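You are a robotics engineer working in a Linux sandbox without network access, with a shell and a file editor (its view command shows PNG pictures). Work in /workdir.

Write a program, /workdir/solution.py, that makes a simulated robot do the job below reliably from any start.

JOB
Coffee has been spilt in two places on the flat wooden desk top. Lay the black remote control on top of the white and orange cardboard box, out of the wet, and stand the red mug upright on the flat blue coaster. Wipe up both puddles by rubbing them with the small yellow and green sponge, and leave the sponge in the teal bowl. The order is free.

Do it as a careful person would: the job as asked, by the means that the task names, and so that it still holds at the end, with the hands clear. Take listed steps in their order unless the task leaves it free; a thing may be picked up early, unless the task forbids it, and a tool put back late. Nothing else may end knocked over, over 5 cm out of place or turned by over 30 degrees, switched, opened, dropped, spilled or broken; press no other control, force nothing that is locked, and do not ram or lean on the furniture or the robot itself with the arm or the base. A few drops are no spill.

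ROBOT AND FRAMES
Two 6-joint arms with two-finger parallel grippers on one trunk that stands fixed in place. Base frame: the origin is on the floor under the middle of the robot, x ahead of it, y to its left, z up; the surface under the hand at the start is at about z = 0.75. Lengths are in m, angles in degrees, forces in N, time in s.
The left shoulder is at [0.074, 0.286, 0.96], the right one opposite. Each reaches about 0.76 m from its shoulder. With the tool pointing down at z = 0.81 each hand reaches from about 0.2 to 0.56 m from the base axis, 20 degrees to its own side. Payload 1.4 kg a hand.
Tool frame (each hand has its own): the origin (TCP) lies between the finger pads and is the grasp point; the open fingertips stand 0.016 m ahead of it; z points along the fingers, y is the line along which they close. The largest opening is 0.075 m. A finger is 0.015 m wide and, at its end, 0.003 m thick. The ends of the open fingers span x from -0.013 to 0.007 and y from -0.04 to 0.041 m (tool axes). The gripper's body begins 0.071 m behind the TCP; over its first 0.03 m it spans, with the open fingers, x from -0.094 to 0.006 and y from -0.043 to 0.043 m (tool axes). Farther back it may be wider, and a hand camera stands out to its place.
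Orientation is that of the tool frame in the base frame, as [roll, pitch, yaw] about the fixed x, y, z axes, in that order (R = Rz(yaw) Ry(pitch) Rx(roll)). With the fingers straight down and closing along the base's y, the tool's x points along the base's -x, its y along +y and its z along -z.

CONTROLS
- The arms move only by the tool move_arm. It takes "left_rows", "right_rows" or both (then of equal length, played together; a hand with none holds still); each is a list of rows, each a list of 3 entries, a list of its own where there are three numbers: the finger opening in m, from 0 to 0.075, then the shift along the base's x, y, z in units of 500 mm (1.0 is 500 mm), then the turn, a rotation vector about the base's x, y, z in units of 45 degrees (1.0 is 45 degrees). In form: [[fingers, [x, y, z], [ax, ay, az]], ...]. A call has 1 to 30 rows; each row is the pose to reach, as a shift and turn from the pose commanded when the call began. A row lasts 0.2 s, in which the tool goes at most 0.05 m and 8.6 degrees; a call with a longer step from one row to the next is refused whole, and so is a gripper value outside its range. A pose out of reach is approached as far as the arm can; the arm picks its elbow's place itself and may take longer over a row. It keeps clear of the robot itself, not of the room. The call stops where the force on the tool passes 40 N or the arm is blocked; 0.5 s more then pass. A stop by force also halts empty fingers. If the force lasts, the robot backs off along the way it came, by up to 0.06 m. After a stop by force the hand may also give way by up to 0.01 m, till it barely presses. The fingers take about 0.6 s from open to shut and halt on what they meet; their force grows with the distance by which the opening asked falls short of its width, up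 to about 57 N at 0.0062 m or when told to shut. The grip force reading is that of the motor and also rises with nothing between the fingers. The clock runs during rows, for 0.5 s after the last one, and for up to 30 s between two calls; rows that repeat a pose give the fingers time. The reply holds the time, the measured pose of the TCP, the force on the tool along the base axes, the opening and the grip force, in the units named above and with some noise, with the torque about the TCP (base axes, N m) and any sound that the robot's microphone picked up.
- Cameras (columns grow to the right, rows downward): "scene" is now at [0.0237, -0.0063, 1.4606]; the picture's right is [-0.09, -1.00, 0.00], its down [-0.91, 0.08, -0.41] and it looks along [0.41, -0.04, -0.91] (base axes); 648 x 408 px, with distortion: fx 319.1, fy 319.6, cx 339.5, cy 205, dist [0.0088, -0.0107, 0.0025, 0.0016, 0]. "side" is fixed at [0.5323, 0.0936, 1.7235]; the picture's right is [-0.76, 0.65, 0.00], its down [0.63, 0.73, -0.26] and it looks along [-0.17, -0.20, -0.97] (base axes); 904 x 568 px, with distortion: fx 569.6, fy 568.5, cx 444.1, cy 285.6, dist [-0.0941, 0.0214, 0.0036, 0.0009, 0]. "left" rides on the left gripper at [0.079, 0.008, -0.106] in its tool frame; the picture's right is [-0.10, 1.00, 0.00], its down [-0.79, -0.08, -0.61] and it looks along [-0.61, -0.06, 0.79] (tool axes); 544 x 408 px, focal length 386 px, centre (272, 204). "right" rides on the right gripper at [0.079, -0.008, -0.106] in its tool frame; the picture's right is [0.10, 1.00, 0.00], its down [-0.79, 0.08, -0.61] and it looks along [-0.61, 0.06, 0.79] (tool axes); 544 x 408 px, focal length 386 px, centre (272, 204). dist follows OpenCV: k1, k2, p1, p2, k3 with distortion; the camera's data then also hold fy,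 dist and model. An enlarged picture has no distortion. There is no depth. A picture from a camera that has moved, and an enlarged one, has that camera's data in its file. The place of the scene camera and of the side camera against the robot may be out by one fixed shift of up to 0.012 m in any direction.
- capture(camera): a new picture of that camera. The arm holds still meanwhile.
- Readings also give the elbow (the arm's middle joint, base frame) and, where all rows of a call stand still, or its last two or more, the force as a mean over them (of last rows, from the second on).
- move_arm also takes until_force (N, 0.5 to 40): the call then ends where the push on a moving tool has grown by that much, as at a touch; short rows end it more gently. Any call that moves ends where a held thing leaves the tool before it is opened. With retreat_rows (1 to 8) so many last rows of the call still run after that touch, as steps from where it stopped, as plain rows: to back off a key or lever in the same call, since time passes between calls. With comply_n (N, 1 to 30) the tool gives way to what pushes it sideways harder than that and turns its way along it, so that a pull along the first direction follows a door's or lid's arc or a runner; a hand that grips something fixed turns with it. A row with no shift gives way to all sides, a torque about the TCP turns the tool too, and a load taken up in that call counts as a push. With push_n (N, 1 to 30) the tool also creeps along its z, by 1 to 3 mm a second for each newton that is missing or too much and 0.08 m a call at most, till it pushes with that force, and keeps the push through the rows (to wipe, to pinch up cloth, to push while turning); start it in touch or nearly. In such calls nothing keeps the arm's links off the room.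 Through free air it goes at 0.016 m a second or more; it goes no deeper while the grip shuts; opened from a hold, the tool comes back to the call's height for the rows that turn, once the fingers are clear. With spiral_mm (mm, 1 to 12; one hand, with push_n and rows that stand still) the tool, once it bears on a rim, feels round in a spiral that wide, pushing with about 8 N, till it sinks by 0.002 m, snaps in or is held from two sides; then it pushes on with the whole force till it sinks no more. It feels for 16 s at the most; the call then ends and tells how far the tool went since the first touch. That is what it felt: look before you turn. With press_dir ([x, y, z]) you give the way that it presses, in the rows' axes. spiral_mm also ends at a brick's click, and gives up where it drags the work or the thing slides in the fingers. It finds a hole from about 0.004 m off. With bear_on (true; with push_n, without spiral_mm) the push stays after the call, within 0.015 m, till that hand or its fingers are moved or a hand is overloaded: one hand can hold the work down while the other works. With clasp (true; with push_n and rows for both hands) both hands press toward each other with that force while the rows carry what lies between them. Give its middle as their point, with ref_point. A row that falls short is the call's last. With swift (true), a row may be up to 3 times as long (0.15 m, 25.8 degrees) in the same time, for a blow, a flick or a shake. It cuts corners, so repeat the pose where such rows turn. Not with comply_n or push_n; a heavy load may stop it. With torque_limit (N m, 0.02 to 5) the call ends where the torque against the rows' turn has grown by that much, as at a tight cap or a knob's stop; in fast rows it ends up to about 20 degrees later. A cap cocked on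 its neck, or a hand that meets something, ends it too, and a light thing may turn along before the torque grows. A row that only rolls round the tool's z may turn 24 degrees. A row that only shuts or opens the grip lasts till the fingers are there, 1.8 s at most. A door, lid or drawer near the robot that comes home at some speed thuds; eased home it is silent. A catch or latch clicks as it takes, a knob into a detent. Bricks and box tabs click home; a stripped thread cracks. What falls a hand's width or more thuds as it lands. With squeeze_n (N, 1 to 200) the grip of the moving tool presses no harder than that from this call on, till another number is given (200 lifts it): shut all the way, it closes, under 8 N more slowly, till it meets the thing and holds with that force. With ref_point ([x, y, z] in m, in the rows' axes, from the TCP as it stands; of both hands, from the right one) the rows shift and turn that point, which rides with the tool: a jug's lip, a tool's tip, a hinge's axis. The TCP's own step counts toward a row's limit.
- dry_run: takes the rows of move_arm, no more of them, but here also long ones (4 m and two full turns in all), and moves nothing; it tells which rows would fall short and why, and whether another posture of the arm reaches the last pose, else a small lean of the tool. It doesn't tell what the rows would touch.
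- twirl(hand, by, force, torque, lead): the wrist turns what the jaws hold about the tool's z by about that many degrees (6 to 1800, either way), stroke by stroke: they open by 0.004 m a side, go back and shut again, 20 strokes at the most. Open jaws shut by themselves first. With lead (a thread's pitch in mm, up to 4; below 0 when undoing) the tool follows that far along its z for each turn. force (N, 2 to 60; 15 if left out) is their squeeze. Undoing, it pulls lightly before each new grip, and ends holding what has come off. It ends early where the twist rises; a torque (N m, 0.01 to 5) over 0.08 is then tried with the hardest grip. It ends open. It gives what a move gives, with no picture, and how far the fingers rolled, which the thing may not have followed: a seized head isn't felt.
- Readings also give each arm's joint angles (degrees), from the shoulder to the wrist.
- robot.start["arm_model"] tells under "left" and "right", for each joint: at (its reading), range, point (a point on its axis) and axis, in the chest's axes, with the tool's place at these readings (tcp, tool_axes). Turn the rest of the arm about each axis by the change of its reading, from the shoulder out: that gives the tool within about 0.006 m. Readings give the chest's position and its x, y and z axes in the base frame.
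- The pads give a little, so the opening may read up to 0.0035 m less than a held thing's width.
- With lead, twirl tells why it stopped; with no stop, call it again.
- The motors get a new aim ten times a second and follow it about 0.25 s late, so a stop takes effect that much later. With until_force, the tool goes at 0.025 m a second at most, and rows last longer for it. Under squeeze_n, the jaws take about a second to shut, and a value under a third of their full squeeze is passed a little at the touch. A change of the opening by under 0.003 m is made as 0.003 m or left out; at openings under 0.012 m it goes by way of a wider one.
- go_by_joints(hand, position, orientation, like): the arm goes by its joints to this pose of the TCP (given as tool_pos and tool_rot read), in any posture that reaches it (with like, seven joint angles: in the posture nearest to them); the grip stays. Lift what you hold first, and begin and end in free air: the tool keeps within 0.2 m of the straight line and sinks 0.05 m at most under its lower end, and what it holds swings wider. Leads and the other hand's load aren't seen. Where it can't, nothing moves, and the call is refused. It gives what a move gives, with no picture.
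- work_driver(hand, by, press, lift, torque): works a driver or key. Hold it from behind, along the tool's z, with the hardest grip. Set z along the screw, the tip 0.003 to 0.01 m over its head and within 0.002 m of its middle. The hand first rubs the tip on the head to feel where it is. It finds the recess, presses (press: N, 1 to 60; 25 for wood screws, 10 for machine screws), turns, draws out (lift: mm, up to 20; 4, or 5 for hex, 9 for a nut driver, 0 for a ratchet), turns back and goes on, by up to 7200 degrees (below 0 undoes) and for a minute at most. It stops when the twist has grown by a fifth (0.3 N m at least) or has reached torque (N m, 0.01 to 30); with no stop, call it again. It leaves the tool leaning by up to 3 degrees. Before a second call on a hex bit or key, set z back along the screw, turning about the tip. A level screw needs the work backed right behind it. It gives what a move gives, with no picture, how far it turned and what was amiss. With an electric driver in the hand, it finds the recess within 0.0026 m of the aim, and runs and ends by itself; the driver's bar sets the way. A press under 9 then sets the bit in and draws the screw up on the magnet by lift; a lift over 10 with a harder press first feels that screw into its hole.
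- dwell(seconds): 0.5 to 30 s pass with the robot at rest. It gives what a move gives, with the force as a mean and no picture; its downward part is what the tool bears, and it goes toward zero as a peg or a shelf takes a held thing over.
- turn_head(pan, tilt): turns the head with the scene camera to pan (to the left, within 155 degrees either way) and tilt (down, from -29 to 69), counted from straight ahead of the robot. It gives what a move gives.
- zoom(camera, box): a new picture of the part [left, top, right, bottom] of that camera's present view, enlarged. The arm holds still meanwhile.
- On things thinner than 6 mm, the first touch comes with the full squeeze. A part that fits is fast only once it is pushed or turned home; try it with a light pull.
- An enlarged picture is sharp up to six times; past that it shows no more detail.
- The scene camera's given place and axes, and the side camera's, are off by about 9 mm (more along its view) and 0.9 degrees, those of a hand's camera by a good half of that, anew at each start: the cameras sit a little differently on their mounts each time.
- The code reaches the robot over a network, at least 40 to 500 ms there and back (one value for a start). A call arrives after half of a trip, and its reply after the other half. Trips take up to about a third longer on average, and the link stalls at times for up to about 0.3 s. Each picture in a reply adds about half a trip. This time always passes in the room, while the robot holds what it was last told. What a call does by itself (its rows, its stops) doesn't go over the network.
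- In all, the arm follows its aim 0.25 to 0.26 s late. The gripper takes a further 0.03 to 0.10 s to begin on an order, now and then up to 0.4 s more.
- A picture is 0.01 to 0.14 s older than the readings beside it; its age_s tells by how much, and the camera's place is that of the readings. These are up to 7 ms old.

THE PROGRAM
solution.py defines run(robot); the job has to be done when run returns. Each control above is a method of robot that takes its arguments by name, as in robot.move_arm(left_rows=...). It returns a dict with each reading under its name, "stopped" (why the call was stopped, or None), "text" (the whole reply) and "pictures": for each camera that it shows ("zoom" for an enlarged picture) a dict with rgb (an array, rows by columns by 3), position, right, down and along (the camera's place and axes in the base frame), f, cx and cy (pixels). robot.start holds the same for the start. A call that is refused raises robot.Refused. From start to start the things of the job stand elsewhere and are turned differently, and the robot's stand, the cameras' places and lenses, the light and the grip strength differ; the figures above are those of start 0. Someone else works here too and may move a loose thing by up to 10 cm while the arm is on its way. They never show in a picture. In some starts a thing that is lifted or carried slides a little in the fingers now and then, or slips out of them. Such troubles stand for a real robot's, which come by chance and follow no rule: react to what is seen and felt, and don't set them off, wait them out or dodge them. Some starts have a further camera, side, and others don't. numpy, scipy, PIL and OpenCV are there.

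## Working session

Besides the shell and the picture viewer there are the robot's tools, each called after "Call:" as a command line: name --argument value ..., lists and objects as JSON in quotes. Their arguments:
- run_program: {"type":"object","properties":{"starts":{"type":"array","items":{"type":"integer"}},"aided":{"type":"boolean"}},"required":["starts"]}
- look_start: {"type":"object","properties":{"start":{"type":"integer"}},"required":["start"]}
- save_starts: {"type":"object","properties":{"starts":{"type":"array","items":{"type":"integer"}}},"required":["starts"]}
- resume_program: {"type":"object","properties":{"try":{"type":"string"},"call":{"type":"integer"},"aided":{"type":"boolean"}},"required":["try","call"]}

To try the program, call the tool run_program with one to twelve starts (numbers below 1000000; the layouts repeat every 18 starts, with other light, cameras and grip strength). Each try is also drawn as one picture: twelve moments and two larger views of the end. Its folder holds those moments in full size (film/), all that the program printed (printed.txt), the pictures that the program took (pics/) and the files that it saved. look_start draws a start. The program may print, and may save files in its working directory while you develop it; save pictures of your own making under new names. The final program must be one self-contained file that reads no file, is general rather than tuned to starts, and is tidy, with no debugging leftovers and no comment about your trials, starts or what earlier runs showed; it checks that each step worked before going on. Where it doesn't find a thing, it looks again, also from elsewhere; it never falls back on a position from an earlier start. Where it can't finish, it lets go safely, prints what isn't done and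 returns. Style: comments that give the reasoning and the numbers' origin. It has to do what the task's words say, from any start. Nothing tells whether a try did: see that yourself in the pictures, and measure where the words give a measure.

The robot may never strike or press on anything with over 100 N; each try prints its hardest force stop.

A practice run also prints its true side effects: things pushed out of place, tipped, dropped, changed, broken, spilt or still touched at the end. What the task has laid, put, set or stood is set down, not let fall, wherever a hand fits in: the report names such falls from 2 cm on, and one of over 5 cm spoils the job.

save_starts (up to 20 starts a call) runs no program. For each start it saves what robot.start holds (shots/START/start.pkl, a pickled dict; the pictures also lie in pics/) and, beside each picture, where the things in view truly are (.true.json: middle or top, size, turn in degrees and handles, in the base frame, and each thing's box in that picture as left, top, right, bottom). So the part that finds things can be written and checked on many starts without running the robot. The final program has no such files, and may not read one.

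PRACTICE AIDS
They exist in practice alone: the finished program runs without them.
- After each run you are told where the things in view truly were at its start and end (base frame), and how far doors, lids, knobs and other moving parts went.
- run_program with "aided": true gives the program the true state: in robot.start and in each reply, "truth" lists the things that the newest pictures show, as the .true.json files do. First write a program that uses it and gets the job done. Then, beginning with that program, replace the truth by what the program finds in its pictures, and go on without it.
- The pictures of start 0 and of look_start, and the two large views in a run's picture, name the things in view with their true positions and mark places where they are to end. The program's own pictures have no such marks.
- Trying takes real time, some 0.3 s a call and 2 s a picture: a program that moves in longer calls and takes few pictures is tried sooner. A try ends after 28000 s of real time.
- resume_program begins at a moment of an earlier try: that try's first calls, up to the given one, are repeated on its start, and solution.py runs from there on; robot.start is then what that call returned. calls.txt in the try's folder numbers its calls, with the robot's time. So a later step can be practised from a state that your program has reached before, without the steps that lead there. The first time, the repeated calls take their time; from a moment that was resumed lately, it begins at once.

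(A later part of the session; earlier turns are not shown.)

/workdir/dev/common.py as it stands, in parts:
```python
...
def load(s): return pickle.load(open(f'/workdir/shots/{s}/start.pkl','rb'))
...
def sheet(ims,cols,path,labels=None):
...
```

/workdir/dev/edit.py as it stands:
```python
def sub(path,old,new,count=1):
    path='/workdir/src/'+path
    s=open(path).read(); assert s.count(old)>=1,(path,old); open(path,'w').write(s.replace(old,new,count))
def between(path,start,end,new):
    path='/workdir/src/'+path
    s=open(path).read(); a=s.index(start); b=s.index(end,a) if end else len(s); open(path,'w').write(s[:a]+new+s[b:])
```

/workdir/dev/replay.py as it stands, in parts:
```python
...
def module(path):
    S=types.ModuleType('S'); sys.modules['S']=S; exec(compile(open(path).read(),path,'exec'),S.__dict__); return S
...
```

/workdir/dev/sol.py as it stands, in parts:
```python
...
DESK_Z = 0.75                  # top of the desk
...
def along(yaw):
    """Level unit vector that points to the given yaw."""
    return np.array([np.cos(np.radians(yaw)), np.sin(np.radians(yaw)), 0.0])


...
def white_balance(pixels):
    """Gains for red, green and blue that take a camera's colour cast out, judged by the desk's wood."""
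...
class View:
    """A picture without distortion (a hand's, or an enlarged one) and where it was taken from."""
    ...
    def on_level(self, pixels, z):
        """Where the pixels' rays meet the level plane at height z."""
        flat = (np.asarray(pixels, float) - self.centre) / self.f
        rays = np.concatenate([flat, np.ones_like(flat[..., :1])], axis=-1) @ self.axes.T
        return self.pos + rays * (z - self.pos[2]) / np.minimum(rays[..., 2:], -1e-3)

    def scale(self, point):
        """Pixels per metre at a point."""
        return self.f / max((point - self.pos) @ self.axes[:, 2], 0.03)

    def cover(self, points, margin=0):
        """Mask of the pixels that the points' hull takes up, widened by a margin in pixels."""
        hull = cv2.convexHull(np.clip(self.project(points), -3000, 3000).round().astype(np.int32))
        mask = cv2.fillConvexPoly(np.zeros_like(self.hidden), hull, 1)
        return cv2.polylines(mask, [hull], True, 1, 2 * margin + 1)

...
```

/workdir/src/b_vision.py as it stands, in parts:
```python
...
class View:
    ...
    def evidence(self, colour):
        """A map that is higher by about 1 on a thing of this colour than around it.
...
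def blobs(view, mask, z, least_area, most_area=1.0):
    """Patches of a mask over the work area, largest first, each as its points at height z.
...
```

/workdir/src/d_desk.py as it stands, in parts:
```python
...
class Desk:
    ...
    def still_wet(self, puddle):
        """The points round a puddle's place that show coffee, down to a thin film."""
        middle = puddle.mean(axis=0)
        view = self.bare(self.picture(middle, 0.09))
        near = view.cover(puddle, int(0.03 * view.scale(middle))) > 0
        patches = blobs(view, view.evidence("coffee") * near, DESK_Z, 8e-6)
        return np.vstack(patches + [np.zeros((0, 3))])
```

View /workdir/dev/a.png

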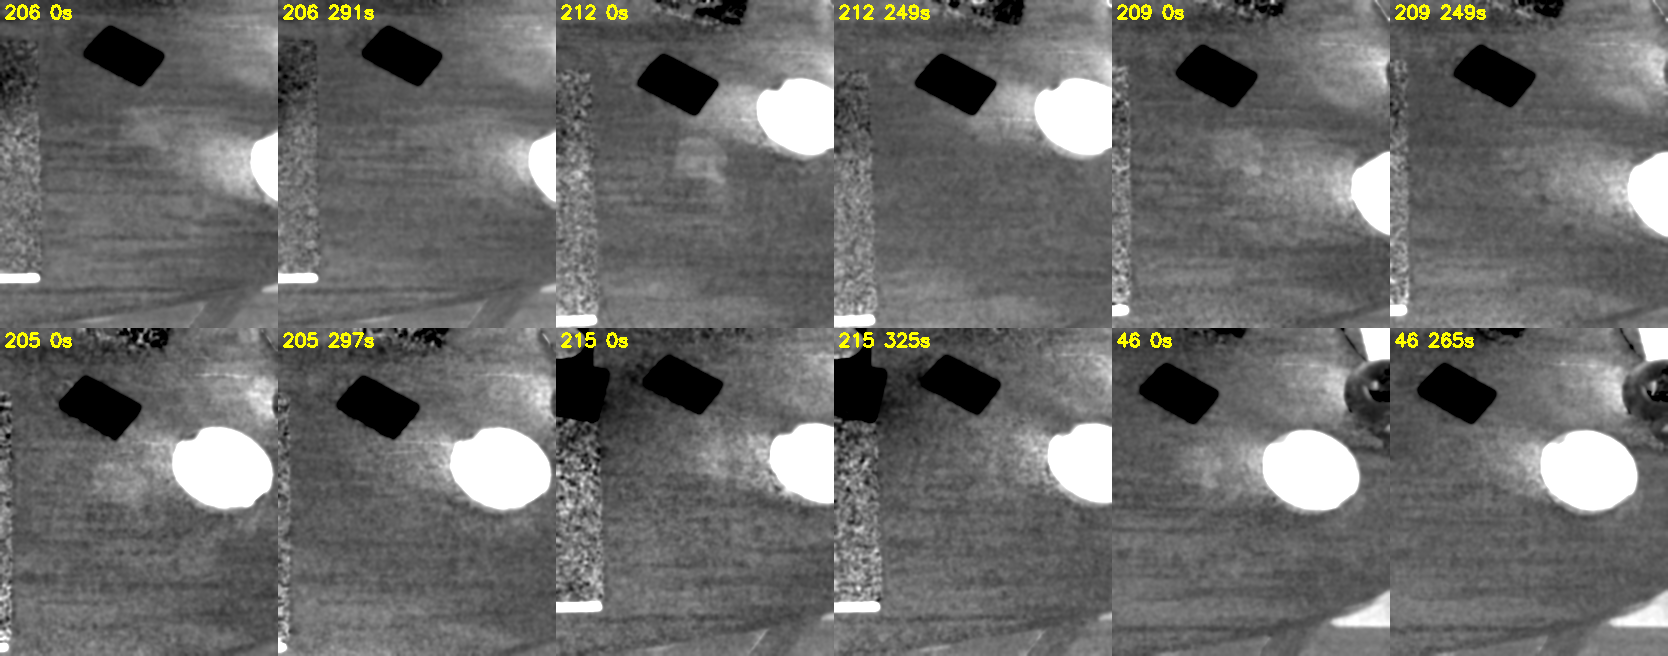

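```bash
cd /workdir/dev; cat > t32.py <<'E'
from common import *
from replay import module
N=module('/workdir/dev/sol.py')
for run in ['019_start208','019_start206']:
    L=pickle.load(open(f'/workdir/runs/{run}/log.pkl','rb'))
    whole=N.View([r for n,k,r in L if n=='capture' and k['camera']=='scene'][0]['pictures']['scene'])
    g=N.white_balance(whole.rgb[whole.cover(np.array([(x, y, .75) for x in (0.3, 0.75) for y in (-0.25, 0.1)]))>0])
    r=[r for n,k,r in L if n=='zoom' and k['box'][3]-k['box'][1]<100][-2]
    v=N.View(r['pictures']['zoom'],g); h,w=v.sat.shape
    s=v.sat[int(h*.5):int(h*.7),w//2:w//2+int(h*.4)]; y,x=np.unravel_index(s.argmax(),s.shape); y+=int(h*.5); x+=w//2
    print(run,v.size,v.scale(np.array([.34,-.1,.75])),x,y,v.hue[y,x],v.sat[y,x],v.val[y,x],'wood sat',np.percentile(v.sat[h//4:3*h//4,w//3:2*w//3],[50,99,99.9]))
    print((v.sat[y-6:y+7,x-6:x+7]*100).astype(int))
E
python t32.py
```

```text
019_start208 [648 411] 2220.350715162219 419 240 30.17072 0.5282727 0.45398104 wood sat [0.2393 0.2779 0.4013]
[[22 22 22 23 23 23 23 24 24 24 23 23 24]
 [22 21 22 23 24 25 26 27 27 26 25 24 24]
 [23 22 23 24 26 29 31 33 33 32 29 26 25]
 [23 23 25 27 31 35 39 42 41 39 34 29 26]
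 [24 25 27 31 37 43 47 49 48 44 38 31 27]
 [24 27 32 38 44 49 51 52 50 46 40 33 28]
 [27 31 38 45 50 52 52 51 49 45 39 32 28]
 [29 35 42 48 51 52 52 50 47 42 36 30 27]
 [29 37 44 48 50 51 50 48 43 37 32 28 26]
 [30 37 43 46 47 47 46 43 38 32 28 26 25]
 [29 34 40 42 42 41 39 36 32 28 26 25 24]
 [27 30 34 36 36 34 32 30 28 26 24 24 23]
 [25 27 29 30 30 29 28 27 26 25 24 23 22]]
019_start206 [648 411] 2244.8291747376984 348 224 25.548262 0.24361594 0.5072694 wood sat [0.2217 0.2503 0.2581]
[[21 21 21 21 21 21 21 21 21 21 21 21 21]
 [22 22 21 21 21 22 22 22 21 21 21 21 21]
 [22 22 22 22 22 22 22 22 22 21 21 21 21]
 [22 22 22 22 22 22 22 22 22 22 22 22 22]
 [23 23 23 23 22 22 23 22 22 22 22 22 22]
 [23 23 23 23 23 23 23 23 23 23 23 23 23]
 [23 23 23 24 23 24 24 24 23 23 23 23 23]
 [23 23 23 23 23 24 24 23 23 23 23 23 23]
 [23 23 23 23 23 23 23 23 23 23 23 23 23]
 [24 23 23 23 23 23 23 23 23 23 23 23 23]
 [23 23 23 23 23 23 23 23 23 23 23 23 23]
 [23 23 23 23 23 23 23 23 23 23 23 23 23]
 [23 23 23 23 23 23 23 23 22 22 23 23 23]]
```

```bash
cd /workdir/dev; cat > t33.py <<'E'
from common import *
from replay import module
import sys
N=module('/workdir/dev/sol.py'); ims=[];lab=[]
for run in sys.argv[1:]:
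    try: L=pickle.load(open(f'/workdir/runs/{run}/log.pkl','rb'))
    except Exception: continue
    whole=N.View([r for n,k,r in L if n=='capture' and k['camera']=='scene'][0]['pictures']['scene'])
    g=N.white_balance(whole.rgb[whole.cover(np.array([(x, y, .75) for x in (0.3, 0.75) for y in (-0.25, 0.1)]))>0])
    out=[]
    for i,(n,k,r) in enumerate(L):
        if n=='zoom' and L[i-1][0]=='zoom' and k['box'][3]-k['box'][1]<100:
            v=N.View(r['pictures']['zoom'],g); mid=v.on_level(v.centre,.75)
            if mid[1]>0.03: continue
            near=v.cover(mid+0.065*np.array([N.along(a) for a in range(0,360,20)]))>0
            ex=(v.sat-np.median(v.sat[near]))*((v.hue>14)&(v.hue<45))*near
            ex=cv2.erode(ex.astype(np.float32),np.ones((3,3)))
            out.append('%.2f/%.2f'%(ex.max(),np.median(v.sat[near])))
            if ex.max()>0.08:
                im=v.rgb.copy(); im[ex>0.12]=(255,0,255); ims.append(cv2.resize(im[:,120:530],(260,260))); lab.append(run[:3]+run[9:]+' %.2f'%ex.max())
    print(run,*out)
sheet(ims,7,'a.png',lab)
E
python t33.py $(ls ../runs | grep -E '^01[3459]') && echo ok
```

```text
013_start19 nan/nan 0.05/0.21 nan/nan 0.05/0.21
013_start20 0.02/0.24 0.04/0.23 0.02/0.24 0.04/0.23
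013_start23 0.01/0.23 0.50/0.24 0.00/0.22 0.05/0.24
013_start24 0.13/0.14 0.03/0.24 0.13/0.14 0.04/0.24
013_start25 nan/nan 0.05/0.21 nan/nan 0.05/0.21 nan/nan 0.05/0.21
013_start26 nan/nan 0.04/0.22 nan/nan 0.04/0.22
013_start28 0.00/0.22 0.53/0.24 0.01/0.22 0.04/0.24
013_start29 nan/nan 0.04/0.21 nan/nan 0.04/0.21
013_start30 0.02/0.26 0.03/0.24 0.02/0.25 0.03/0.24
013_start31 0.02/0.23 0.03/0.22 0.02/0.23 0.03/0.22
013_start32 nan/nan 0.07/0.20 nan/nan 0.07/0.20 nan/nan 0.07/0.20 nan/nan 0.07/0.20 nan/nan 0.07/0.20
013_start33 0.03/0.24 0.03/0.23 0.02/0.24 0.03/0.23
014_start19 nan/nan 0.04/0.21 nan/nan 0.05/0.21
014_start24 0.13/0.14 0.04/0.24 0.13/0.14 0.04/0.24
014_start29 nan/nan 0.04/0.21 nan/nan 0.04/0.21
014_start30 0.02/0.24 0.03/0.24 0.03/0.24 0.03/0.24
014_start32 nan/nan 0.06/0.22 nan/nan 0.05/0.22
014_start36 0.74/0.08 0.75/0.08 0.20/0.07 0.03/0.23 0.20/0.06 0.03/0.23
014_start39 0.00/0.24 0.54/0.25 0.01/0.24 0.05/0.25
014_start40 0.22/0.07 0.18/0.08
014_start45 0.02/0.25 0.37/0.24 0.02/0.25 0.03/0.24
014_start52 nan/nan nan/nan 0.50/0.23 0.04/0.23 0.03/0.23 0.03/0.23
014_start53 0.25/0.16 0.19/0.06 0.03/0.24 0.19/0.06 0.03/0.24
014_start57 0.63/0.23 0.03/0.24 0.50/0.25 0.03/0.24 0.03/0.25
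015_start21 0.61/0.23 0.63/0.24 nan/nan 0.52/0.25 nan/nan 0.04/0.25
015_start23 0.66/0.21 0.66/0.21 0.01/0.22 0.50/0.23 0.01/0.22 0.05/0.23
015_start24 0.15/0.12 0.03/0.24 0.13/0.14 0.03/0.24
015_start27 0.35/0.25 0.03/0.24 0.02/0.25 0.03/0.24
015_start29 nan/nan 0.04/0.21 nan/nan 0.04/0.21
015_start34 nan/nan nan/nan 0.02/0.24 0.04/0.23 0.02/0.25 0.04/0.23
015_start38 0.11/0.18 0.13/0.19 0.02/0.24 0.04/0.24 0.02/0.24 0.04/0.24
015_start40 0.20/0.06 nan/nan 0.04/0.21 nan/nan 0.04/0.21
015_start41 0.66/0.22 0.65/0.22 nan/nan 0.54/0.24 nan/nan 0.05/0.24
015_start43 nan/nan 0.05/0.22 nan/nan 0.05/0.22
015_start46 0.04/0.22
015_start52 nan/nan nan/nan 0.51/0.23 0.03/0.23 0.02/0.23 0.04/0.23
019_start201 0.66/0.22 0.64/0.22 0.02/0.24 0.04/0.24
019_start204 0.78/0.08 0.19/0.06 0.03/0.23
019_start205 0.13/0.15 0.13/0.13 nan/nan 0.05/0.21
019_start206 0.19/0.06 0.04/0.23
019_start208 nan/nan 0.06/0.24
019_start209 0.06/0.18 nan/nan 0.05/0.20
019_start211 nan/nan nan/nan 0.03/0.24 0.03/0.22
019_start212 nan/nan 0.06/0.20
019_start215 0.25/0.20 0.22/0.21 0.16/0.10 0.03/0.24
019_start217 0.08/0.20 nan/nan 0.05/0.21
019_start225 0.02/0.24 0.03/0.23
019_start46 0.04/0.22 0.05/0.22 nan/nan 0.06/0.24
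ok
numpy/_core/fromnumeric.py:3860: RuntimeWarning: Mean of empty slice.
  return _methods._mean(a, axis=axis, dtype=dtype,
numpy/_core/_methods.py:144: RuntimeWarning: invalid value encountered in divide
  ret = ret.dtype.type(ret / rcount)
```

```bash
cd /workdir/dev; sed -i "s/mid=v.on_level(v.centre,.75)/mid=v.on_level(v.size\/2,.75); rp=[x[2]['right_tool_pos'] for x in L[:i] if isinstance(x[2],dict) and 'right_tool_pos' in x[2]][-1]/; s/if mid\[1\]>0.03: continue/if mid[1]>0.03 or rp[1]>-0.33 or rp[2]>0.9 or mid[1]<-0.22: continue/" t33.py; python t33.py $(ls ../runs | grep -E '^01[3459]') && echo ok
```

```text
013_start19 0.47/0.27 0.51/0.25 0.07/0.24 0.06/0.24
013_start20 0.53/0.24 0.54/0.23 0.04/0.24 0.05/0.23
013_start23 0.53/0.25 0.52/0.25 0.05/0.24 0.05/0.24
013_start24 0.54/0.26 0.52/0.28 0.05/0.25 0.06/0.28
013_start25 0.46/0.26 0.50/0.24 0.06/0.25 0.43/0.25 0.05/0.25 0.07/0.24
013_start26 0.51/0.23 0.52/0.25 0.05/0.23 0.08/0.24
013_start28 0.53/0.25 0.53/0.25 0.05/0.24 0.06/0.25
013_start29 0.47/0.24 0.51/0.24 0.05/0.23 0.08/0.23
013_start30 0.52/0.26 0.53/0.25 0.04/0.25 0.06/0.25
013_start31 0.55/0.24 0.54/0.23 0.03/0.23 0.06/0.23
013_start32 0.46/0.27 0.53/0.23 0.05/0.25 0.46/0.23 0.06/0.25 0.39/0.22 0.05/0.25 0.43/0.22 0.05/0.25 0.35/0.22
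013_start33 0.56/0.24 0.54/0.24 0.03/0.23 0.09/0.23
014_start19 0.47/0.26 0.52/0.25 0.07/0.24 0.06/0.24
014_start24 0.54/0.26 0.52/0.28 0.04/0.25 0.06/0.28
014_start29 0.47/0.25 0.52/0.24 0.16/0.23 0.08/0.22
014_start30 0.53/0.25 0.52/0.25 0.05/0.24 0.07/0.26
014_start32 0.47/0.27 0.52/0.24 0.06/0.25 0.07/0.24
014_start36 0.52/0.24 0.51/0.25 0.04/0.23 0.06/0.25
014_start39 0.54/0.26 0.54/0.26 0.04/0.25 0.06/0.26
014_start40
014_start45 0.56/0.24 0.54/0.25 0.04/0.24 0.06/0.25
014_start52 0.56/0.23 0.56/0.22 0.04/0.22 0.08/0.20
014_start53 0.55/0.24 0.53/0.27 0.34/0.23 0.07/0.27
014_start57 0.53/0.25 0.51/0.26 0.05/0.25 0.05/0.26
015_start21 0.50/0.26 0.52/0.25 0.06/0.25 0.06/0.25
015_start23 0.53/0.24 0.53/0.24 0.21/0.23 0.08/0.23
015_start24 0.54/0.26 0.52/0.28 0.04/0.25 0.07/0.28
015_start27 0.54/0.25 0.53/0.24 0.03/0.25 0.07/0.23
015_start29 0.47/0.24 0.51/0.24 0.05/0.23 0.08/0.22
015_start34 0.56/0.25 0.56/0.22 0.04/0.24 0.08/0.21
015_start38 0.52/0.25 0.54/0.24 0.05/0.24 0.08/0.23
015_start40 0.53/0.22 0.53/0.23 0.10/0.21 0.09/0.22
015_start41 0.52/0.24 0.54/0.24 0.06/0.23 0.07/0.23
015_start43 0.59/0.26 0.54/0.25 0.25/0.25 0.06/0.24
015_start46
015_start52 0.57/0.23 0.56/0.22 0.04/0.22 0.09/0.19
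019_start201 0.04/0.24 0.05/0.24
019_start204 0.04/0.23 0.07/0.25
019_start205 0.08/0.24 0.06/0.24
019_start206 0.04/0.22 0.08/0.22
019_start208 0.26/0.24 0.06/0.24
019_start209 0.06/0.23 0.09/0.22
019_start211 0.03/0.24 0.05/0.23
019_start212 0.05/0.26 0.07/0.24
019_start215 0.05/0.23 0.06/0.28
019_start217 0.06/0.25 0.07/0.25
019_start225 0.04/0.23 0.06/0.23
019_start46 0.05/0.23 0.06/0.26
ok
```

```bash
cd /workdir/dev; python - <<'E'
from edit import *
sub('d_desk.py','''        patches = blobs(view, view.evidence("coffee") * near, DESK_Z, 8e-6)
''','''        # The wood's own saturation varies by 0.1; a puddle adds 0.5 to it, a drop or a film less.
        tinted = (view.sat > np.median(view.sat[near]) + 0.15) & (view.hue > 14) & (view.hue < 45)
        patches = blobs(view, tinted & near, DESK_Z, 8e-6)
''')
E
bash mk.sh
```

```text
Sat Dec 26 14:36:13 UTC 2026
```

Call:
run_program --starts '[306,308,310,311,300,303,304,309,313,317,314,305]' --aided true

```text
start 306: the program ran to its end; ended at 284 s after 208 calls; force stops 0; side effects: none; picture: runs/024_start306/film.png
truly, at the start (base frame, m): remote control middle [0.49, -0.05, 0.76], turned -90.0 degrees; thermal box middle [0.48, 0.12, 0.783], turned -90.0 degrees; mug middle [0.349, 0.097, 0.8], turned -83.0 degrees; printed coaster middle [0.625, 0.105, 0.76], turned 37.0 degrees; sponge middle [0.354, -0.278, 0.766]; food bowl middle [0.508, -0.328, 0.771], turned -167.0 degrees; remote control dimmer key middle [0.485, -0.059, 0.771], slid to -0.0 (shut 0.0, open 0.002); remote control brighter key middle [0.51, -0.041, 0.771], slid to -0.0 (shut 0.0, open 0.002); remote control input key middle [0.535, -0.059, 0.771], slid to -0.0 (shut 0.0, open 0.002); lower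 boom arm middle [0.65, -0.456, 1.029], turned to -0.0 degrees (shut -25.0, open 20.0); remote control power key middle [0.558, -0.041, 0.771], slid to -0.0 (shut 0.0, open 0.002); black keyboard mute key middle [0.45, 0.322, 0.774], slid to -0.0 (shut 0.0, open 0.004); black keyboard number pad enter key middle [0.469, 0.322, 0.774], slid to -0.0 (shut 0.0, open 0.004); black keyboard number pad dot key middle [0.45, 0.341, 0.774], slid to -0.0 (shut 0.0, open 0.004); black keyboard calc key middle [0.488, 0.323, 0.774], slid to -0.0 (shut 0.0, open 0.004); black keyboard number pad three key middle [0.469, 0.341, 0.774], slid to -0.0 (shut 0.0, open 0.004)
truly, at the end (base frame, m): remote control middle [0.48, 0.133, 0.823], turned -177.0 degrees; thermal box middle [0.48, 0.12, 0.783], turned -90.0 degrees; mug middle [0.644, 0.109, 0.814], turned 12.0 degrees; printed coaster middle [0.625, 0.105, 0.76], turned 37.0 degrees; sponge middle [0.508, -0.327, 0.776]; food bowl middle [0.508, -0.328, 0.771], turned -167.0 degrees; gamepad right stick middle [0.352, 0.448, 0.799], turned to -0.0 degrees (shut -20.0, open 20.0); gamepad left stick middle [0.343, 0.491, 0.799], turned to -0.0 degrees (shut -20.0, open 20.0); gamepad two key middle [0.375, 0.424, 0.79], slid to -0.0 (shut 0.0, open 0.002); gamepad pause key middle [0.374, 0.475, 0.791], slid to -0.0 (shut 0.0, open 0.002); gamepad one key middle [0.38, 0.439, 0.79], slid to -0.0 (shut 0.0, open 0.002); gamepad middle [0.341, 0.469, 0.773], turned -78.0 degrees; gamepad cross key middle [0.36, 0.518, 0.791], slid to -0.0 (shut 0.0, open 0.002); black keyboard right ctrl key middle [0.447, 0.436, 0.774], slid to -0.0 (shut 0.0, open 0.004); black keyboard fn key middle [0.447, 0.455, 0.774], slid to -0.0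 (shut 0.0, open 0.004); black keyboard left key middle [0.448, 0.417, 0.774], slid to -0.0 (shut 0.0, open 0.004)
truly, parts that move: remote control dimmer key slides from 0 (shut) to 2 (open) mm: -0 at the start, -0 to -0 on the way, -0 at the end; remote control brighter key slides from 0 (shut) to 2 (open) mm: -0 at the start, -0 to -0 on the way, -0 at the end; remote control input key slides from 0 (shut) to 2 (open) mm: -0 at the start, -0 to -0 on the way, -0 at the end; lower boom arm turns from -25 (shut) to 20 (open) degrees: -0 at the start, -0 to -0 on the way, -0 at the end; remote control power key slides from 0 (shut) to 2 (open) mm: -0 at the start, -0 to -0 on the way, -0 at the end; black keyboard mute key slides from 0 (shut) to 4 (open) mm: -0 at the start, -0 to -0 on the way, -0 at the end; black keyboard number pad enter key slides from 0 (shut) to 4 (open) mm: -0 at the start, -0 to -0 on the way, -0 at the end; black keyboard number pad dot key slides from 0 (shut) to 4 (open) mm: -0 at the start, -0 to -0 on the way, -0 at the end
While laying the remote on the box: there is no way to take the remote where it has to go.
While laying the remote on the box: there is no way to take the remote where it has to go.
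While laying the remote on the box: there is no way to take the remote where it has to go.
While laying the remote on the box: there is no way to take the remote where it has to go.
While laying the remote on the box: there is no way to take the remote where it has to go.
  STOP 180.0 stopped in row 4 (right hand): the held thing left the tool; the comma
Not done: laying the remote on the box.

start 308: the program ran to its end; ended at 443 s after 258 calls; force stops 0; side effects: none; picture: runs/024_start308/film.png
truly, at the start (base frame, m): remote control middle [0.49, 0.0, 0.76], turned -90.0 degrees; thermal box middle [0.472, 0.179, 0.783], turned -83.0 degrees; mug middle [0.334, 0.122, 0.8], turned -166.0 degrees; printed coaster middle [0.624, 0.186, 0.76], turned -41.0 degrees; sponge middle [0.318, -0.17, 0.766]; food bowl middle [0.461, -0.339, 0.771], turned -92.0 degrees; remote control dimmer key middle [0.485, -0.009, 0.771], slid to -0.0 (shut 0.0, open 0.002); remote control brighter key middle [0.51, 0.009, 0.771], slid to -0.0 (shut 0.0, open 0.002); remote control input key middle [0.535, -0.009, 0.771], slid to -0.0 (shut 0.0, open 0.002); remote control power key middle [0.558, 0.009, 0.771], slid to -0.0 (shut 0.0, open 0.002); black keyboard mute key middle [0.45, 0.372, 0.774], slid to -0.0 (shut 0.0, open 0.004); leather wallet middle [0.663, -0.087, 0.757]; black keyboard number pad enter key middle [0.469, 0.372, 0.774], slid to -0.0 (shut 0.0, open 0.004); black keyboard number pad dot key middle [0.45, 0.391, 0.774], slid to -0.0 (shut 0.0, open 0.004); upper boom arm middle [0.648, -0.118, 1.251], turned to -0.0 degrees (shut -20.0, open 45.0); black keyboard calc key middle [0.488, 0.373, 0.774], slid to -0.0 (shut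 0.0, open 0.004)
truly, at the end (base frame, m): remote control middle [0.474, 0.187, 0.823], turned -172.0 degrees; thermal box middle [0.472, 0.179, 0.783], turned -83.0 degrees; mug middle [0.625, 0.17, 0.814], turned -113.0 degrees; printed coaster middle [0.624, 0.186, 0.76], turned -41.0 degrees; sponge middle [0.461, -0.338, 0.776]; food bowl middle [0.461, -0.339, 0.771], turned -92.0 degrees; gamepad right stick middle [0.352, 0.498, 0.799], turned to -0.0 degrees (shut -20.0, open 20.0); gamepad left stick middle [0.343, 0.541, 0.799], turned to -0.0 degrees (shut -20.0, open 20.0); gamepad two key middle [0.375, 0.474, 0.79], slid to -0.0 (shut 0.0, open 0.002); gamepad one key middle [0.38, 0.489, 0.79], slid to -0.0 (shut 0.0, open 0.002); gamepad pause key middle [0.374, 0.525, 0.791], slid to -0.0 (shut 0.0, open 0.002); gamepad middle [0.341, 0.519, 0.773], turned -78.0 degrees; gamepad cross key middle [0.36, 0.568, 0.791], slid to -0.0 (shut 0.0, open 0.002); black keyboard down key middle [0.448, 0.448, 0.774], slid to -0.0 (shut 0.0, open 0.004); black keyboard right key middle [0.449, 0.429, 0.774], slid to -0.0 (shut 0.0, open 0.004); black keyboard left key middle [0.448, 0.467, 0.774], slid to -0.0 (shut 0.0, open 0.004)
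truly, parts that move: remote control dimmer key slides from 0 (shut) to 2 (open) mm: -0 at the start, -0 to -0 on the way, -0 at the end; remote control brighter key slides from 0 (shut) to 2 (open) mm: -0 at the start, -0 to -0 on the way, -0 at the end; remote control input key slides from 0 (shut) to 2 (open) mm: -0 at the start, -0 to -0 on the way, -0 at the end; remote control power key slides from 0 (shut) to 2 (open) mm: -0 at the start, -0 to -0 on the way, -0 at the end; black keyboard mute key slides from 0 (shut) to 4 (open) mm: -0 at the start, -0 to -0 on the way, -0 at the end; black keyboard number pad enter key slides from 0 (shut) to 4 (open) mm: -0 at the start, -0 to -0 on the way, -0 at the end; black keyboard number pad dot key slides from 0 (shut) to 4 (open) mm: -0 at the start, -0 to -0 on the way, -0 at the end; upper boom arm turns from -20 (shut) to 45 (open) degrees: -0 at the start, -0 to -0 on the way, -0 at the end
While standing the mug on the coaster: the fingers didn't close properly on the mug.
  STOP 301.5 stopped in row 2 (right hand): the held thing left the tool; the comma
  STOP 336.0 stopped in row 4 (right hand): the held thing left the tool; the comma
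  STOP 372.5 stopped in row 3 (right hand): the held thing left the tool; the comma
All is done.

start 310: the program ran to its end; ended at 311 s after 209 calls; force stops 0; side effects: none; picture: runs/024_start310/film.png
truly, at the start (base frame, m): remote control middle [0.494, -0.061, 0.76], turned -83.0 degrees; thermal box middle [0.413, 0.202, 0.783], turned -159.0 degrees; mug middle [0.452, 0.04, 0.8], turned 170.0 degrees; printed coaster middle [0.614, 0.077, 0.76], turned -5.0 degrees; sponge middle [0.351, -0.214, 0.766]; food bowl middle [0.445, -0.358, 0.771], turned -81.0 degrees; remote control dimmer key middle [0.49, -0.071, 0.771], slid to -0.0 (shut 0.0, open 0.002); remote control brighter key middle [0.513, -0.05, 0.771], slid to -0.0 (shut 0.0, open 0.002); remote control input key middle [0.54, -0.065, 0.771], slid to -0.0 (shut 0.0, open 0.002); remote control power key middle [0.561, -0.044, 0.771], slid to -0.0 (shut 0.0, open 0.002); black keyboard mute key middle [0.45, 0.322, 0.774], slid to -0.0 (shut 0.0, open 0.004); black keyboard number pad enter key middle [0.469, 0.322, 0.774], slid to -0.0 (shut 0.0, open 0.004); lower boom arm middle [0.65, -0.456, 1.029], turned to -0.0 degrees (shut -25.0, open 20.0); leather wallet middle [0.663, -0.137, 0.757]; black keyboard number pad dot key middle [0.45, 0.341, 0.774], slid to -0.0 (shut 0.0, open 0.004); black keyboard calc key middle [0.488, 0.323, 0.774], slid to -0.0 (shut 0.0, open 0.004)
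truly, at the end (base frame, m): remote control middle [0.411, 0.202, 0.823], turned -68.0 degrees; thermal box middle [0.413, 0.202, 0.783], turned -159.0 degrees; mug middle [0.6, 0.077, 0.814], turned 150.0 degrees; printed coaster middle [0.614, 0.077, 0.76], turned -4.0 degrees; sponge middle [0.445, -0.357, 0.775]; food bowl middle [0.445, -0.358, 0.771], turned -81.0 degrees; gamepad right stick middle [0.352, 0.448, 0.799], turned to -0.0 degrees (shut -20.0, open 20.0); gamepad left stick middle [0.343, 0.491, 0.799], turned to -0.0 degrees (shut -20.0, open 20.0); gamepad two key middle [0.375, 0.424, 0.79], slid to -0.0 (shut 0.0, open 0.002); gamepad pause key middle [0.374, 0.475, 0.791], slid to -0.0 (shut 0.0, open 0.002); gamepad one key middle [0.38, 0.439, 0.79], slid to -0.0 (shut 0.0, open 0.002); gamepad middle [0.341, 0.469, 0.773], turned -78.0 degrees; gamepad cross key middle [0.36, 0.518, 0.791], slid to -0.0 (shut 0.0, open 0.002); black keyboard right ctrl key middle [0.447, 0.436, 0.774], slid to -0.0 (shut 0.0, open 0.004); black keyboard fn key middle [0.447, 0.455, 0.774], slid to -0.0 (shut 0.0, open 0.004); black keyboard left key middle [0.448, 0.417, 0.774], slid to -0.0 (shut 0.0, open 0.004)
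truly, parts that move: remote control dimmer key slides from 0 (shut) to 2 (open) mm: -0 at the start, -0 to -0 on the way, -0 at the end; remote control brighter key slides from 0 (shut) to 2 (open) mm: -0 at the start, -0 to -0 on the way, -0 at the end; remote control input key slides from 0 (shut) to 2 (open) mm: -0 at the start, -0 to -0 on the way, -0 at the end; remote control power key slides from 0 (shut) to 2 (open) mm: -0 at the start, -0 to -0 on the way, -0 at the end; black keyboard mute key slides from 0 (shut) to 4 (open) mm: -0 at the start, -0 to -0 on the way, -0 at the end; black keyboard number pad enter key slides from 0 (shut) to 4 (open) mm: -0 at the start, -0 to -0 on the way, -0 at the end; lower boom arm turns from -25 (shut) to 20 (open) degrees: -0 at the start, -0 to -0 on the way, -0 at the end; black keyboard number pad dot key slides from 0 (shut) to 4 (open) mm: -0 at the start, -0 to -0 on the way, -0 at the end
While standing the mug on the coaster: something has been moved.
  STOP 193.5 stopped in row 2 (right hand): the held thing left the tool; the comma
All is done.

start 311: the program ran to its end; ended at 261 s after 202 calls; force stops 0; side effects: none; picture: runs/024_start311/film.png
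truly, at the start (base frame, m): remote control middle [0.49, 0.05, 0.76], turned -90.0 degrees; thermal box middle [0.506, 0.245, 0.783], turned -90.0 degrees; mug middle [0.341, 0.231, 0.8], turned -110.0 degrees; printed coaster middle [0.625, 0.157, 0.76], turned 104.0 degrees; sponge middle [0.364, -0.126, 0.766]; food bowl middle [0.44, -0.261, 0.771], turned -175.0 degrees; remote control dimmer key middle [0.485, 0.041, 0.771], slid to -0.0 (shut 0.0, open 0.002); remote control brighter key middle [0.51, 0.059, 0.771], slid to -0.0 (shut 0.0, open 0.002); remote control input key middle [0.535, 0.041, 0.771], slid to -0.0 (shut 0.0, open 0.002); remote control power key middle [0.558, 0.059, 0.771], slid to -0.0 (shut 0.0, open 0.002); black keyboard mute key middle [0.45, 0.422, 0.774], slid to -0.0 (shut 0.0, open 0.004); black keyboard number pad enter key middle [0.469, 0.422, 0.774], slid to -0.0 (shut 0.0, open 0.004); black keyboard number pad dot key middle [0.45, 0.441, 0.774], slid to -0.0 (shut 0.0, open 0.004); black keyboard calc key middle [0.488, 0.423, 0.774], slid to -0.0 (shut 0.0, open 0.004); black keyboard number pad three key middle [0.469, 0.441, 0.774], slid to -0.0 (shut 0.0, open 0.004); black keyboard number pad zero key middle [0.449, 0.46, 0.774], slid to -0.0 (shut 0.0, open 0.004)
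truly, at the end (base frame, m): remote control middle [0.511, 0.223, 0.823], turned -8.0 degrees; thermal box middle [0.506, 0.245, 0.783], turned -90.0 degrees; mug middle [0.636, 0.141, 0.814], turned -50.0 degrees; printed coaster middle [0.625, 0.157, 0.76], turned 104.0 degrees; sponge middle [0.441, -0.261, 0.775]; food bowl middle [0.44, -0.261, 0.771], turned -175.0 degrees; gamepad right stick middle [0.352, 0.548, 0.799], turned to -0.0 degrees (shut -20.0, open 20.0); gamepad two key middle [0.375, 0.524, 0.79], slid to -0.0 (shut 0.0, open 0.002); gamepad one key middle [0.38, 0.539, 0.79], slid to -0.0 (shut 0.0, open 0.002); gamepad left stick middle [0.343, 0.591, 0.799], turned to -0.0 degrees (shut -20.0, open 20.0); gamepad middle [0.341, 0.569, 0.773], turned -78.0 degrees; black keyboard mute key middle [0.45, 0.422, 0.774], slid to -0.0 (shut 0.0, open 0.004); black keyboard number pad dot key middle [0.45, 0.441, 0.774], slid to -0.0 (shut 0.0, open 0.004); black keyboard number pad zero key middle [0.449, 0.46, 0.774], slid to -0.0 (shut 0.0, open 0.004); gamepad cross key middle [0.36, 0.618, 0.791], slid to -0.0 (shut 0.0, open 0.002); black keyboard right key middle [0.449, 0.479, 0.774], slid to -0.0 (shut 0.0, open 0.004)
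truly, parts that move: remote control dimmer key slides from 0 (shut) to 2 (open) mm: -0 at the start, -0 to -0 on the way, -0 at the end; remote control brighter key slides from 0 (shut) to 2 (open) mm: -0 at the start, -0 to -0 on the way, -0 at the end; remote control input key slides from 0 (shut) to 2 (open) mm: -0 at the start, -0 to -0 on the way, -0 at the end; remote control power key slides from 0 (shut) to 2 (open) mm: -0 at the start, -0 to -0 on the way, -0 at the end; black keyboard mute key slides from 0 (shut) to 4 (open) mm: -0 at the start, -0 to -0 on the way, -0 at the end; black keyboard number pad enter key slides from 0 (shut) to 4 (open) mm: -0 at the start, -0 to -0 on the way, -0 at the end; black keyboard number pad dot key slides from 0 (shut) to 4 (open) mm: -0 at the start, -0 to -0 on the way, -0 at the end; black keyboard calc key slides from 0 (shut) to 4 (open) mm: -0 at the start, -0 to -0 on the way, -0 at the end
All is done.

start 300: the program ran to its end; ended at 291 s after 202 calls; force stops 0; side effects: none; picture: runs/024_start300/film.png
truly, at the start (base frame, m): remote control middle [0.49, 0.0, 0.76], turned -90.0 degrees; thermal box middle [0.494, 0.156, 0.783], turned -84.0 degrees; mug middle [0.36, 0.131, 0.8], turned 89.0 degrees; printed coaster middle [0.632, 0.126, 0.76], turned -65.0 degrees; sponge middle [0.362, -0.213, 0.766]; food bowl middle [0.507, -0.262, 0.771], turned -162.0 degrees; gamepad right stick middle [0.352, 0.498, 0.799], turned to 0.0 degrees (shut -20.0, open 20.0); gamepad left stick middle [0.343, 0.541, 0.799], turned to 0.0 degrees (shut -20.0, open 20.0); gamepad two key middle [0.375, 0.474, 0.79], slid to -0.0 (shut 0.0, open 0.002); gamepad one key middle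 [0.38, 0.489, 0.79], slid to -0.0 (shut 0.0, open 0.002); gamepad pause key middle [0.374, 0.525, 0.791], slid to -0.0 (shut 0.0, open 0.002); gamepad middle [0.341, 0.519, 0.773], turned -78.0 degrees; gamepad cross key middle [0.36, 0.568, 0.791], slid to -0.0 (shut 0.0, open 0.002); black keyboard down key middle [0.448, 0.448, 0.774], slid to -0.0 (shut 0.0, open 0.004); black keyboard left key middle [0.448, 0.467, 0.774], slid to -0.0 (shut 0.0, open 0.004); black keyboard right key middle [0.449, 0.429, 0.774], slid to -0.0 (shut 0.0, open 0.004)
truly, at the end (base frame, m): remote control middle [0.498, 0.149, 0.823], turned -20.0 degrees; thermal box middle [0.494, 0.156, 0.783], turned -84.0 degrees; mug middle [0.612, 0.13, 0.814], turned 162.0 degrees; printed coaster middle [0.632, 0.126, 0.76], turned -65.0 degrees; sponge middle [0.507, -0.262, 0.776]; food bowl middle [0.507, -0.262, 0.771], turned -162.0 degrees; gamepad right stick middle [0.352, 0.498, 0.799], turned to -0.0 degrees (shut -20.0, open 20.0); gamepad left stick middle [0.343, 0.541, 0.799], turned to -0.0 degrees (shut -20.0, open 20.0); gamepad one key middle [0.38, 0.489, 0.79], slid to -0.0 (shut 0.0, open 0.002); gamepad pause key middle [0.374, 0.525, 0.791], slid to -0.0 (shut 0.0, open 0.002); gamepad middle [0.341, 0.519, 0.773], turned -78.0 degrees; gamepad cross key middle [0.36, 0.568, 0.791], slid to -0.0 (shut 0.0, open 0.002); black keyboard right key middle [0.449, 0.429, 0.774], slid to -0.0 (shut 0.0, open 0.004); black keyboard down key middle [0.448, 0.448, 0.774], slid to -0.0 (shut 0.0, open 0.004); black keyboard number pad zero key middle [0.449, 0.41, 0.774], slid to -0.0 (shut 0.0, open 0.004); black keyboard left key middle [0.448, 0.467, 0.774], slid to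 -0.0 (shut 0.0, open 0.004)
truly, parts that move: gamepad right stick turns from -20 (shut) to 20 (open) degrees: 0 at the start, 0 to 0 on the way, -0 at the end; gamepad left stick turns from -20 (shut) to 20 (open) degrees: 0 at the start, 0 to 0 on the way, -0 at the end; gamepad two key slides from 0 (shut) to 2 (open) mm: -0 at the start, -0 to -0 on the way, -0 at the end; gamepad one key slides from 0 (shut) to 2 (open) mm: -0 at the start, -0 to -0 on the way, -0 at the end; gamepad pause key slides from 0 (shut) to 2 (open) mm: -0 at the start, -0 to -0 on the way, -0 at the end; gamepad cross key slides from 0 (shut) to 2 (open) mm: -0 at the start, -0 to -0 on the way, -0 at the end; black keyboard down key slides from 0 (shut) to 4 (open) mm: -0 at the start, -0 to -0 on the way, -0 at the end; black keyboard left key slides from 0 (shut) to 4 (open) mm: -0 at the start, -0 to -0 on the way, -0 at the end
  STOP 173.6 stopped in row 2 (right hand): the held thing left the tool; the comma
All is done.

start 303: the program ran to its end; ended at 330 s after 204 calls; force stops 0; side effects: none; picture: runs/024_start303/film.png
truly, at the start (base frame, m): remote control middle [0.54, 0.0, 0.76], turned -90.0 degrees; thermal box middle [0.507, 0.169, 0.783], turned -89.0 degrees; mug middle [0.39, 0.123, 0.8], turned 97.0 degrees; printed coaster middle [0.673, 0.18, 0.76], turned -141.0 degrees; sponge middle [0.39, -0.16, 0.766]; food bowl middle [0.504, -0.291, 0.771], turned 1.0 degrees; remote control dimmer key middle [0.535, -0.009, 0.771], slid to -0.0 (shut 0.0, open 0.002); remote control brighter key middle [0.56, 0.009, 0.771], slid to -0.0 (shut 0.0, open 0.002); remote control input key middle [0.585, -0.009, 0.771], slid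 to -0.0 (shut 0.0, open 0.002); remote control power key middle [0.608, 0.009, 0.771], slid to -0.0 (shut 0.0, open 0.002); black keyboard mute key middle [0.5, 0.372, 0.774], slid to -0.0 (shut 0.0, open 0.004); black keyboard number pad enter key middle [0.519, 0.372, 0.774], slid to -0.0 (shut 0.0, open 0.004); black keyboard number pad dot key middle [0.5, 0.391, 0.774], slid to -0.0 (shut 0.0, open 0.004)
truly, at the end (base frame, m): remote control middle [0.509, 0.165, 0.823], turned -18.0 degrees; thermal box middle [0.507, 0.169, 0.783], turned -89.0 degrees; mug middle [0.654, 0.183, 0.814], turned 175.0 degrees; printed coaster middle [0.673, 0.18, 0.76], turned -141.0 degrees; sponge middle [0.503, -0.289, 0.779]; food bowl middle [0.504, -0.291, 0.771], turned 1.0 degrees; gamepad right stick middle [0.402, 0.498, 0.799], turned to -0.0 degrees (shut -20.0, open 20.0); gamepad left stick middle [0.393, 0.541, 0.799], turned to -0.0 degrees (shut -20.0, open 20.0); gamepad two key middle [0.425, 0.474, 0.79], slid to -0.0 (shut 0.0, open 0.002); gamepad one key middle [0.43, 0.489, 0.79], slid to -0.0 (shut 0.0, open 0.002); gamepad middle [0.391, 0.519, 0.773], turned -78.0 degrees; gamepad pause key middle [0.424, 0.525, 0.791], slid to -0.0 (shut 0.0, open 0.002); gamepad cross key middle [0.41, 0.568, 0.791], slid to -0.0 (shut 0.0, open 0.002); black keyboard right key middle [0.499, 0.429, 0.774], slid to -0.0 (shut 0.0, open 0.004); black keyboard down key middle [0.498, 0.448, 0.774], slid to -0.0 (shut 0.0, open 0.004); black keyboard number pad zero key middle [0.499, 0.41, 0.774], slid to -0.0 (shut 0.0, open 0.004)
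truly, parts that move: remote control dimmer key slides from 0 (shut) to 2 (open) mm: -0 at the start, -0 to -0 on the way, -0 at the end; remote control brighter key slides from 0 (shut) to 2 (open) mm: -0 at the start, -0 to -0 on the way, -0 at the end; remote control input key slides from 0 (shut) to 2 (open) mm: -0 at the start, -0 to -0 on the way, -0 at the end; remote control power key slides from 0 (shut) to 2 (open) mm: -0 at the start, -0 to -0 on the way, -0 at the end; black keyboard mute key slides from 0 (shut) to 4 (open) mm: -0 at the start, -0 to -0 on the way, -0 at the end; black keyboard number pad enter key slides from 0 (shut) to 4 (open) mm: -0 at the start, -0 to -0 on the way, -0 at the end; black keyboard number pad dot key slides from 0 (shut) to 4 (open) mm: -0 at the start, -0 to -0 on the way, -0 at the end; gamepad right stick turns from -20 (shut) to 20 (open) degrees: 0 at the start, 0 to 0 on the way, -0 at the end
All is done.

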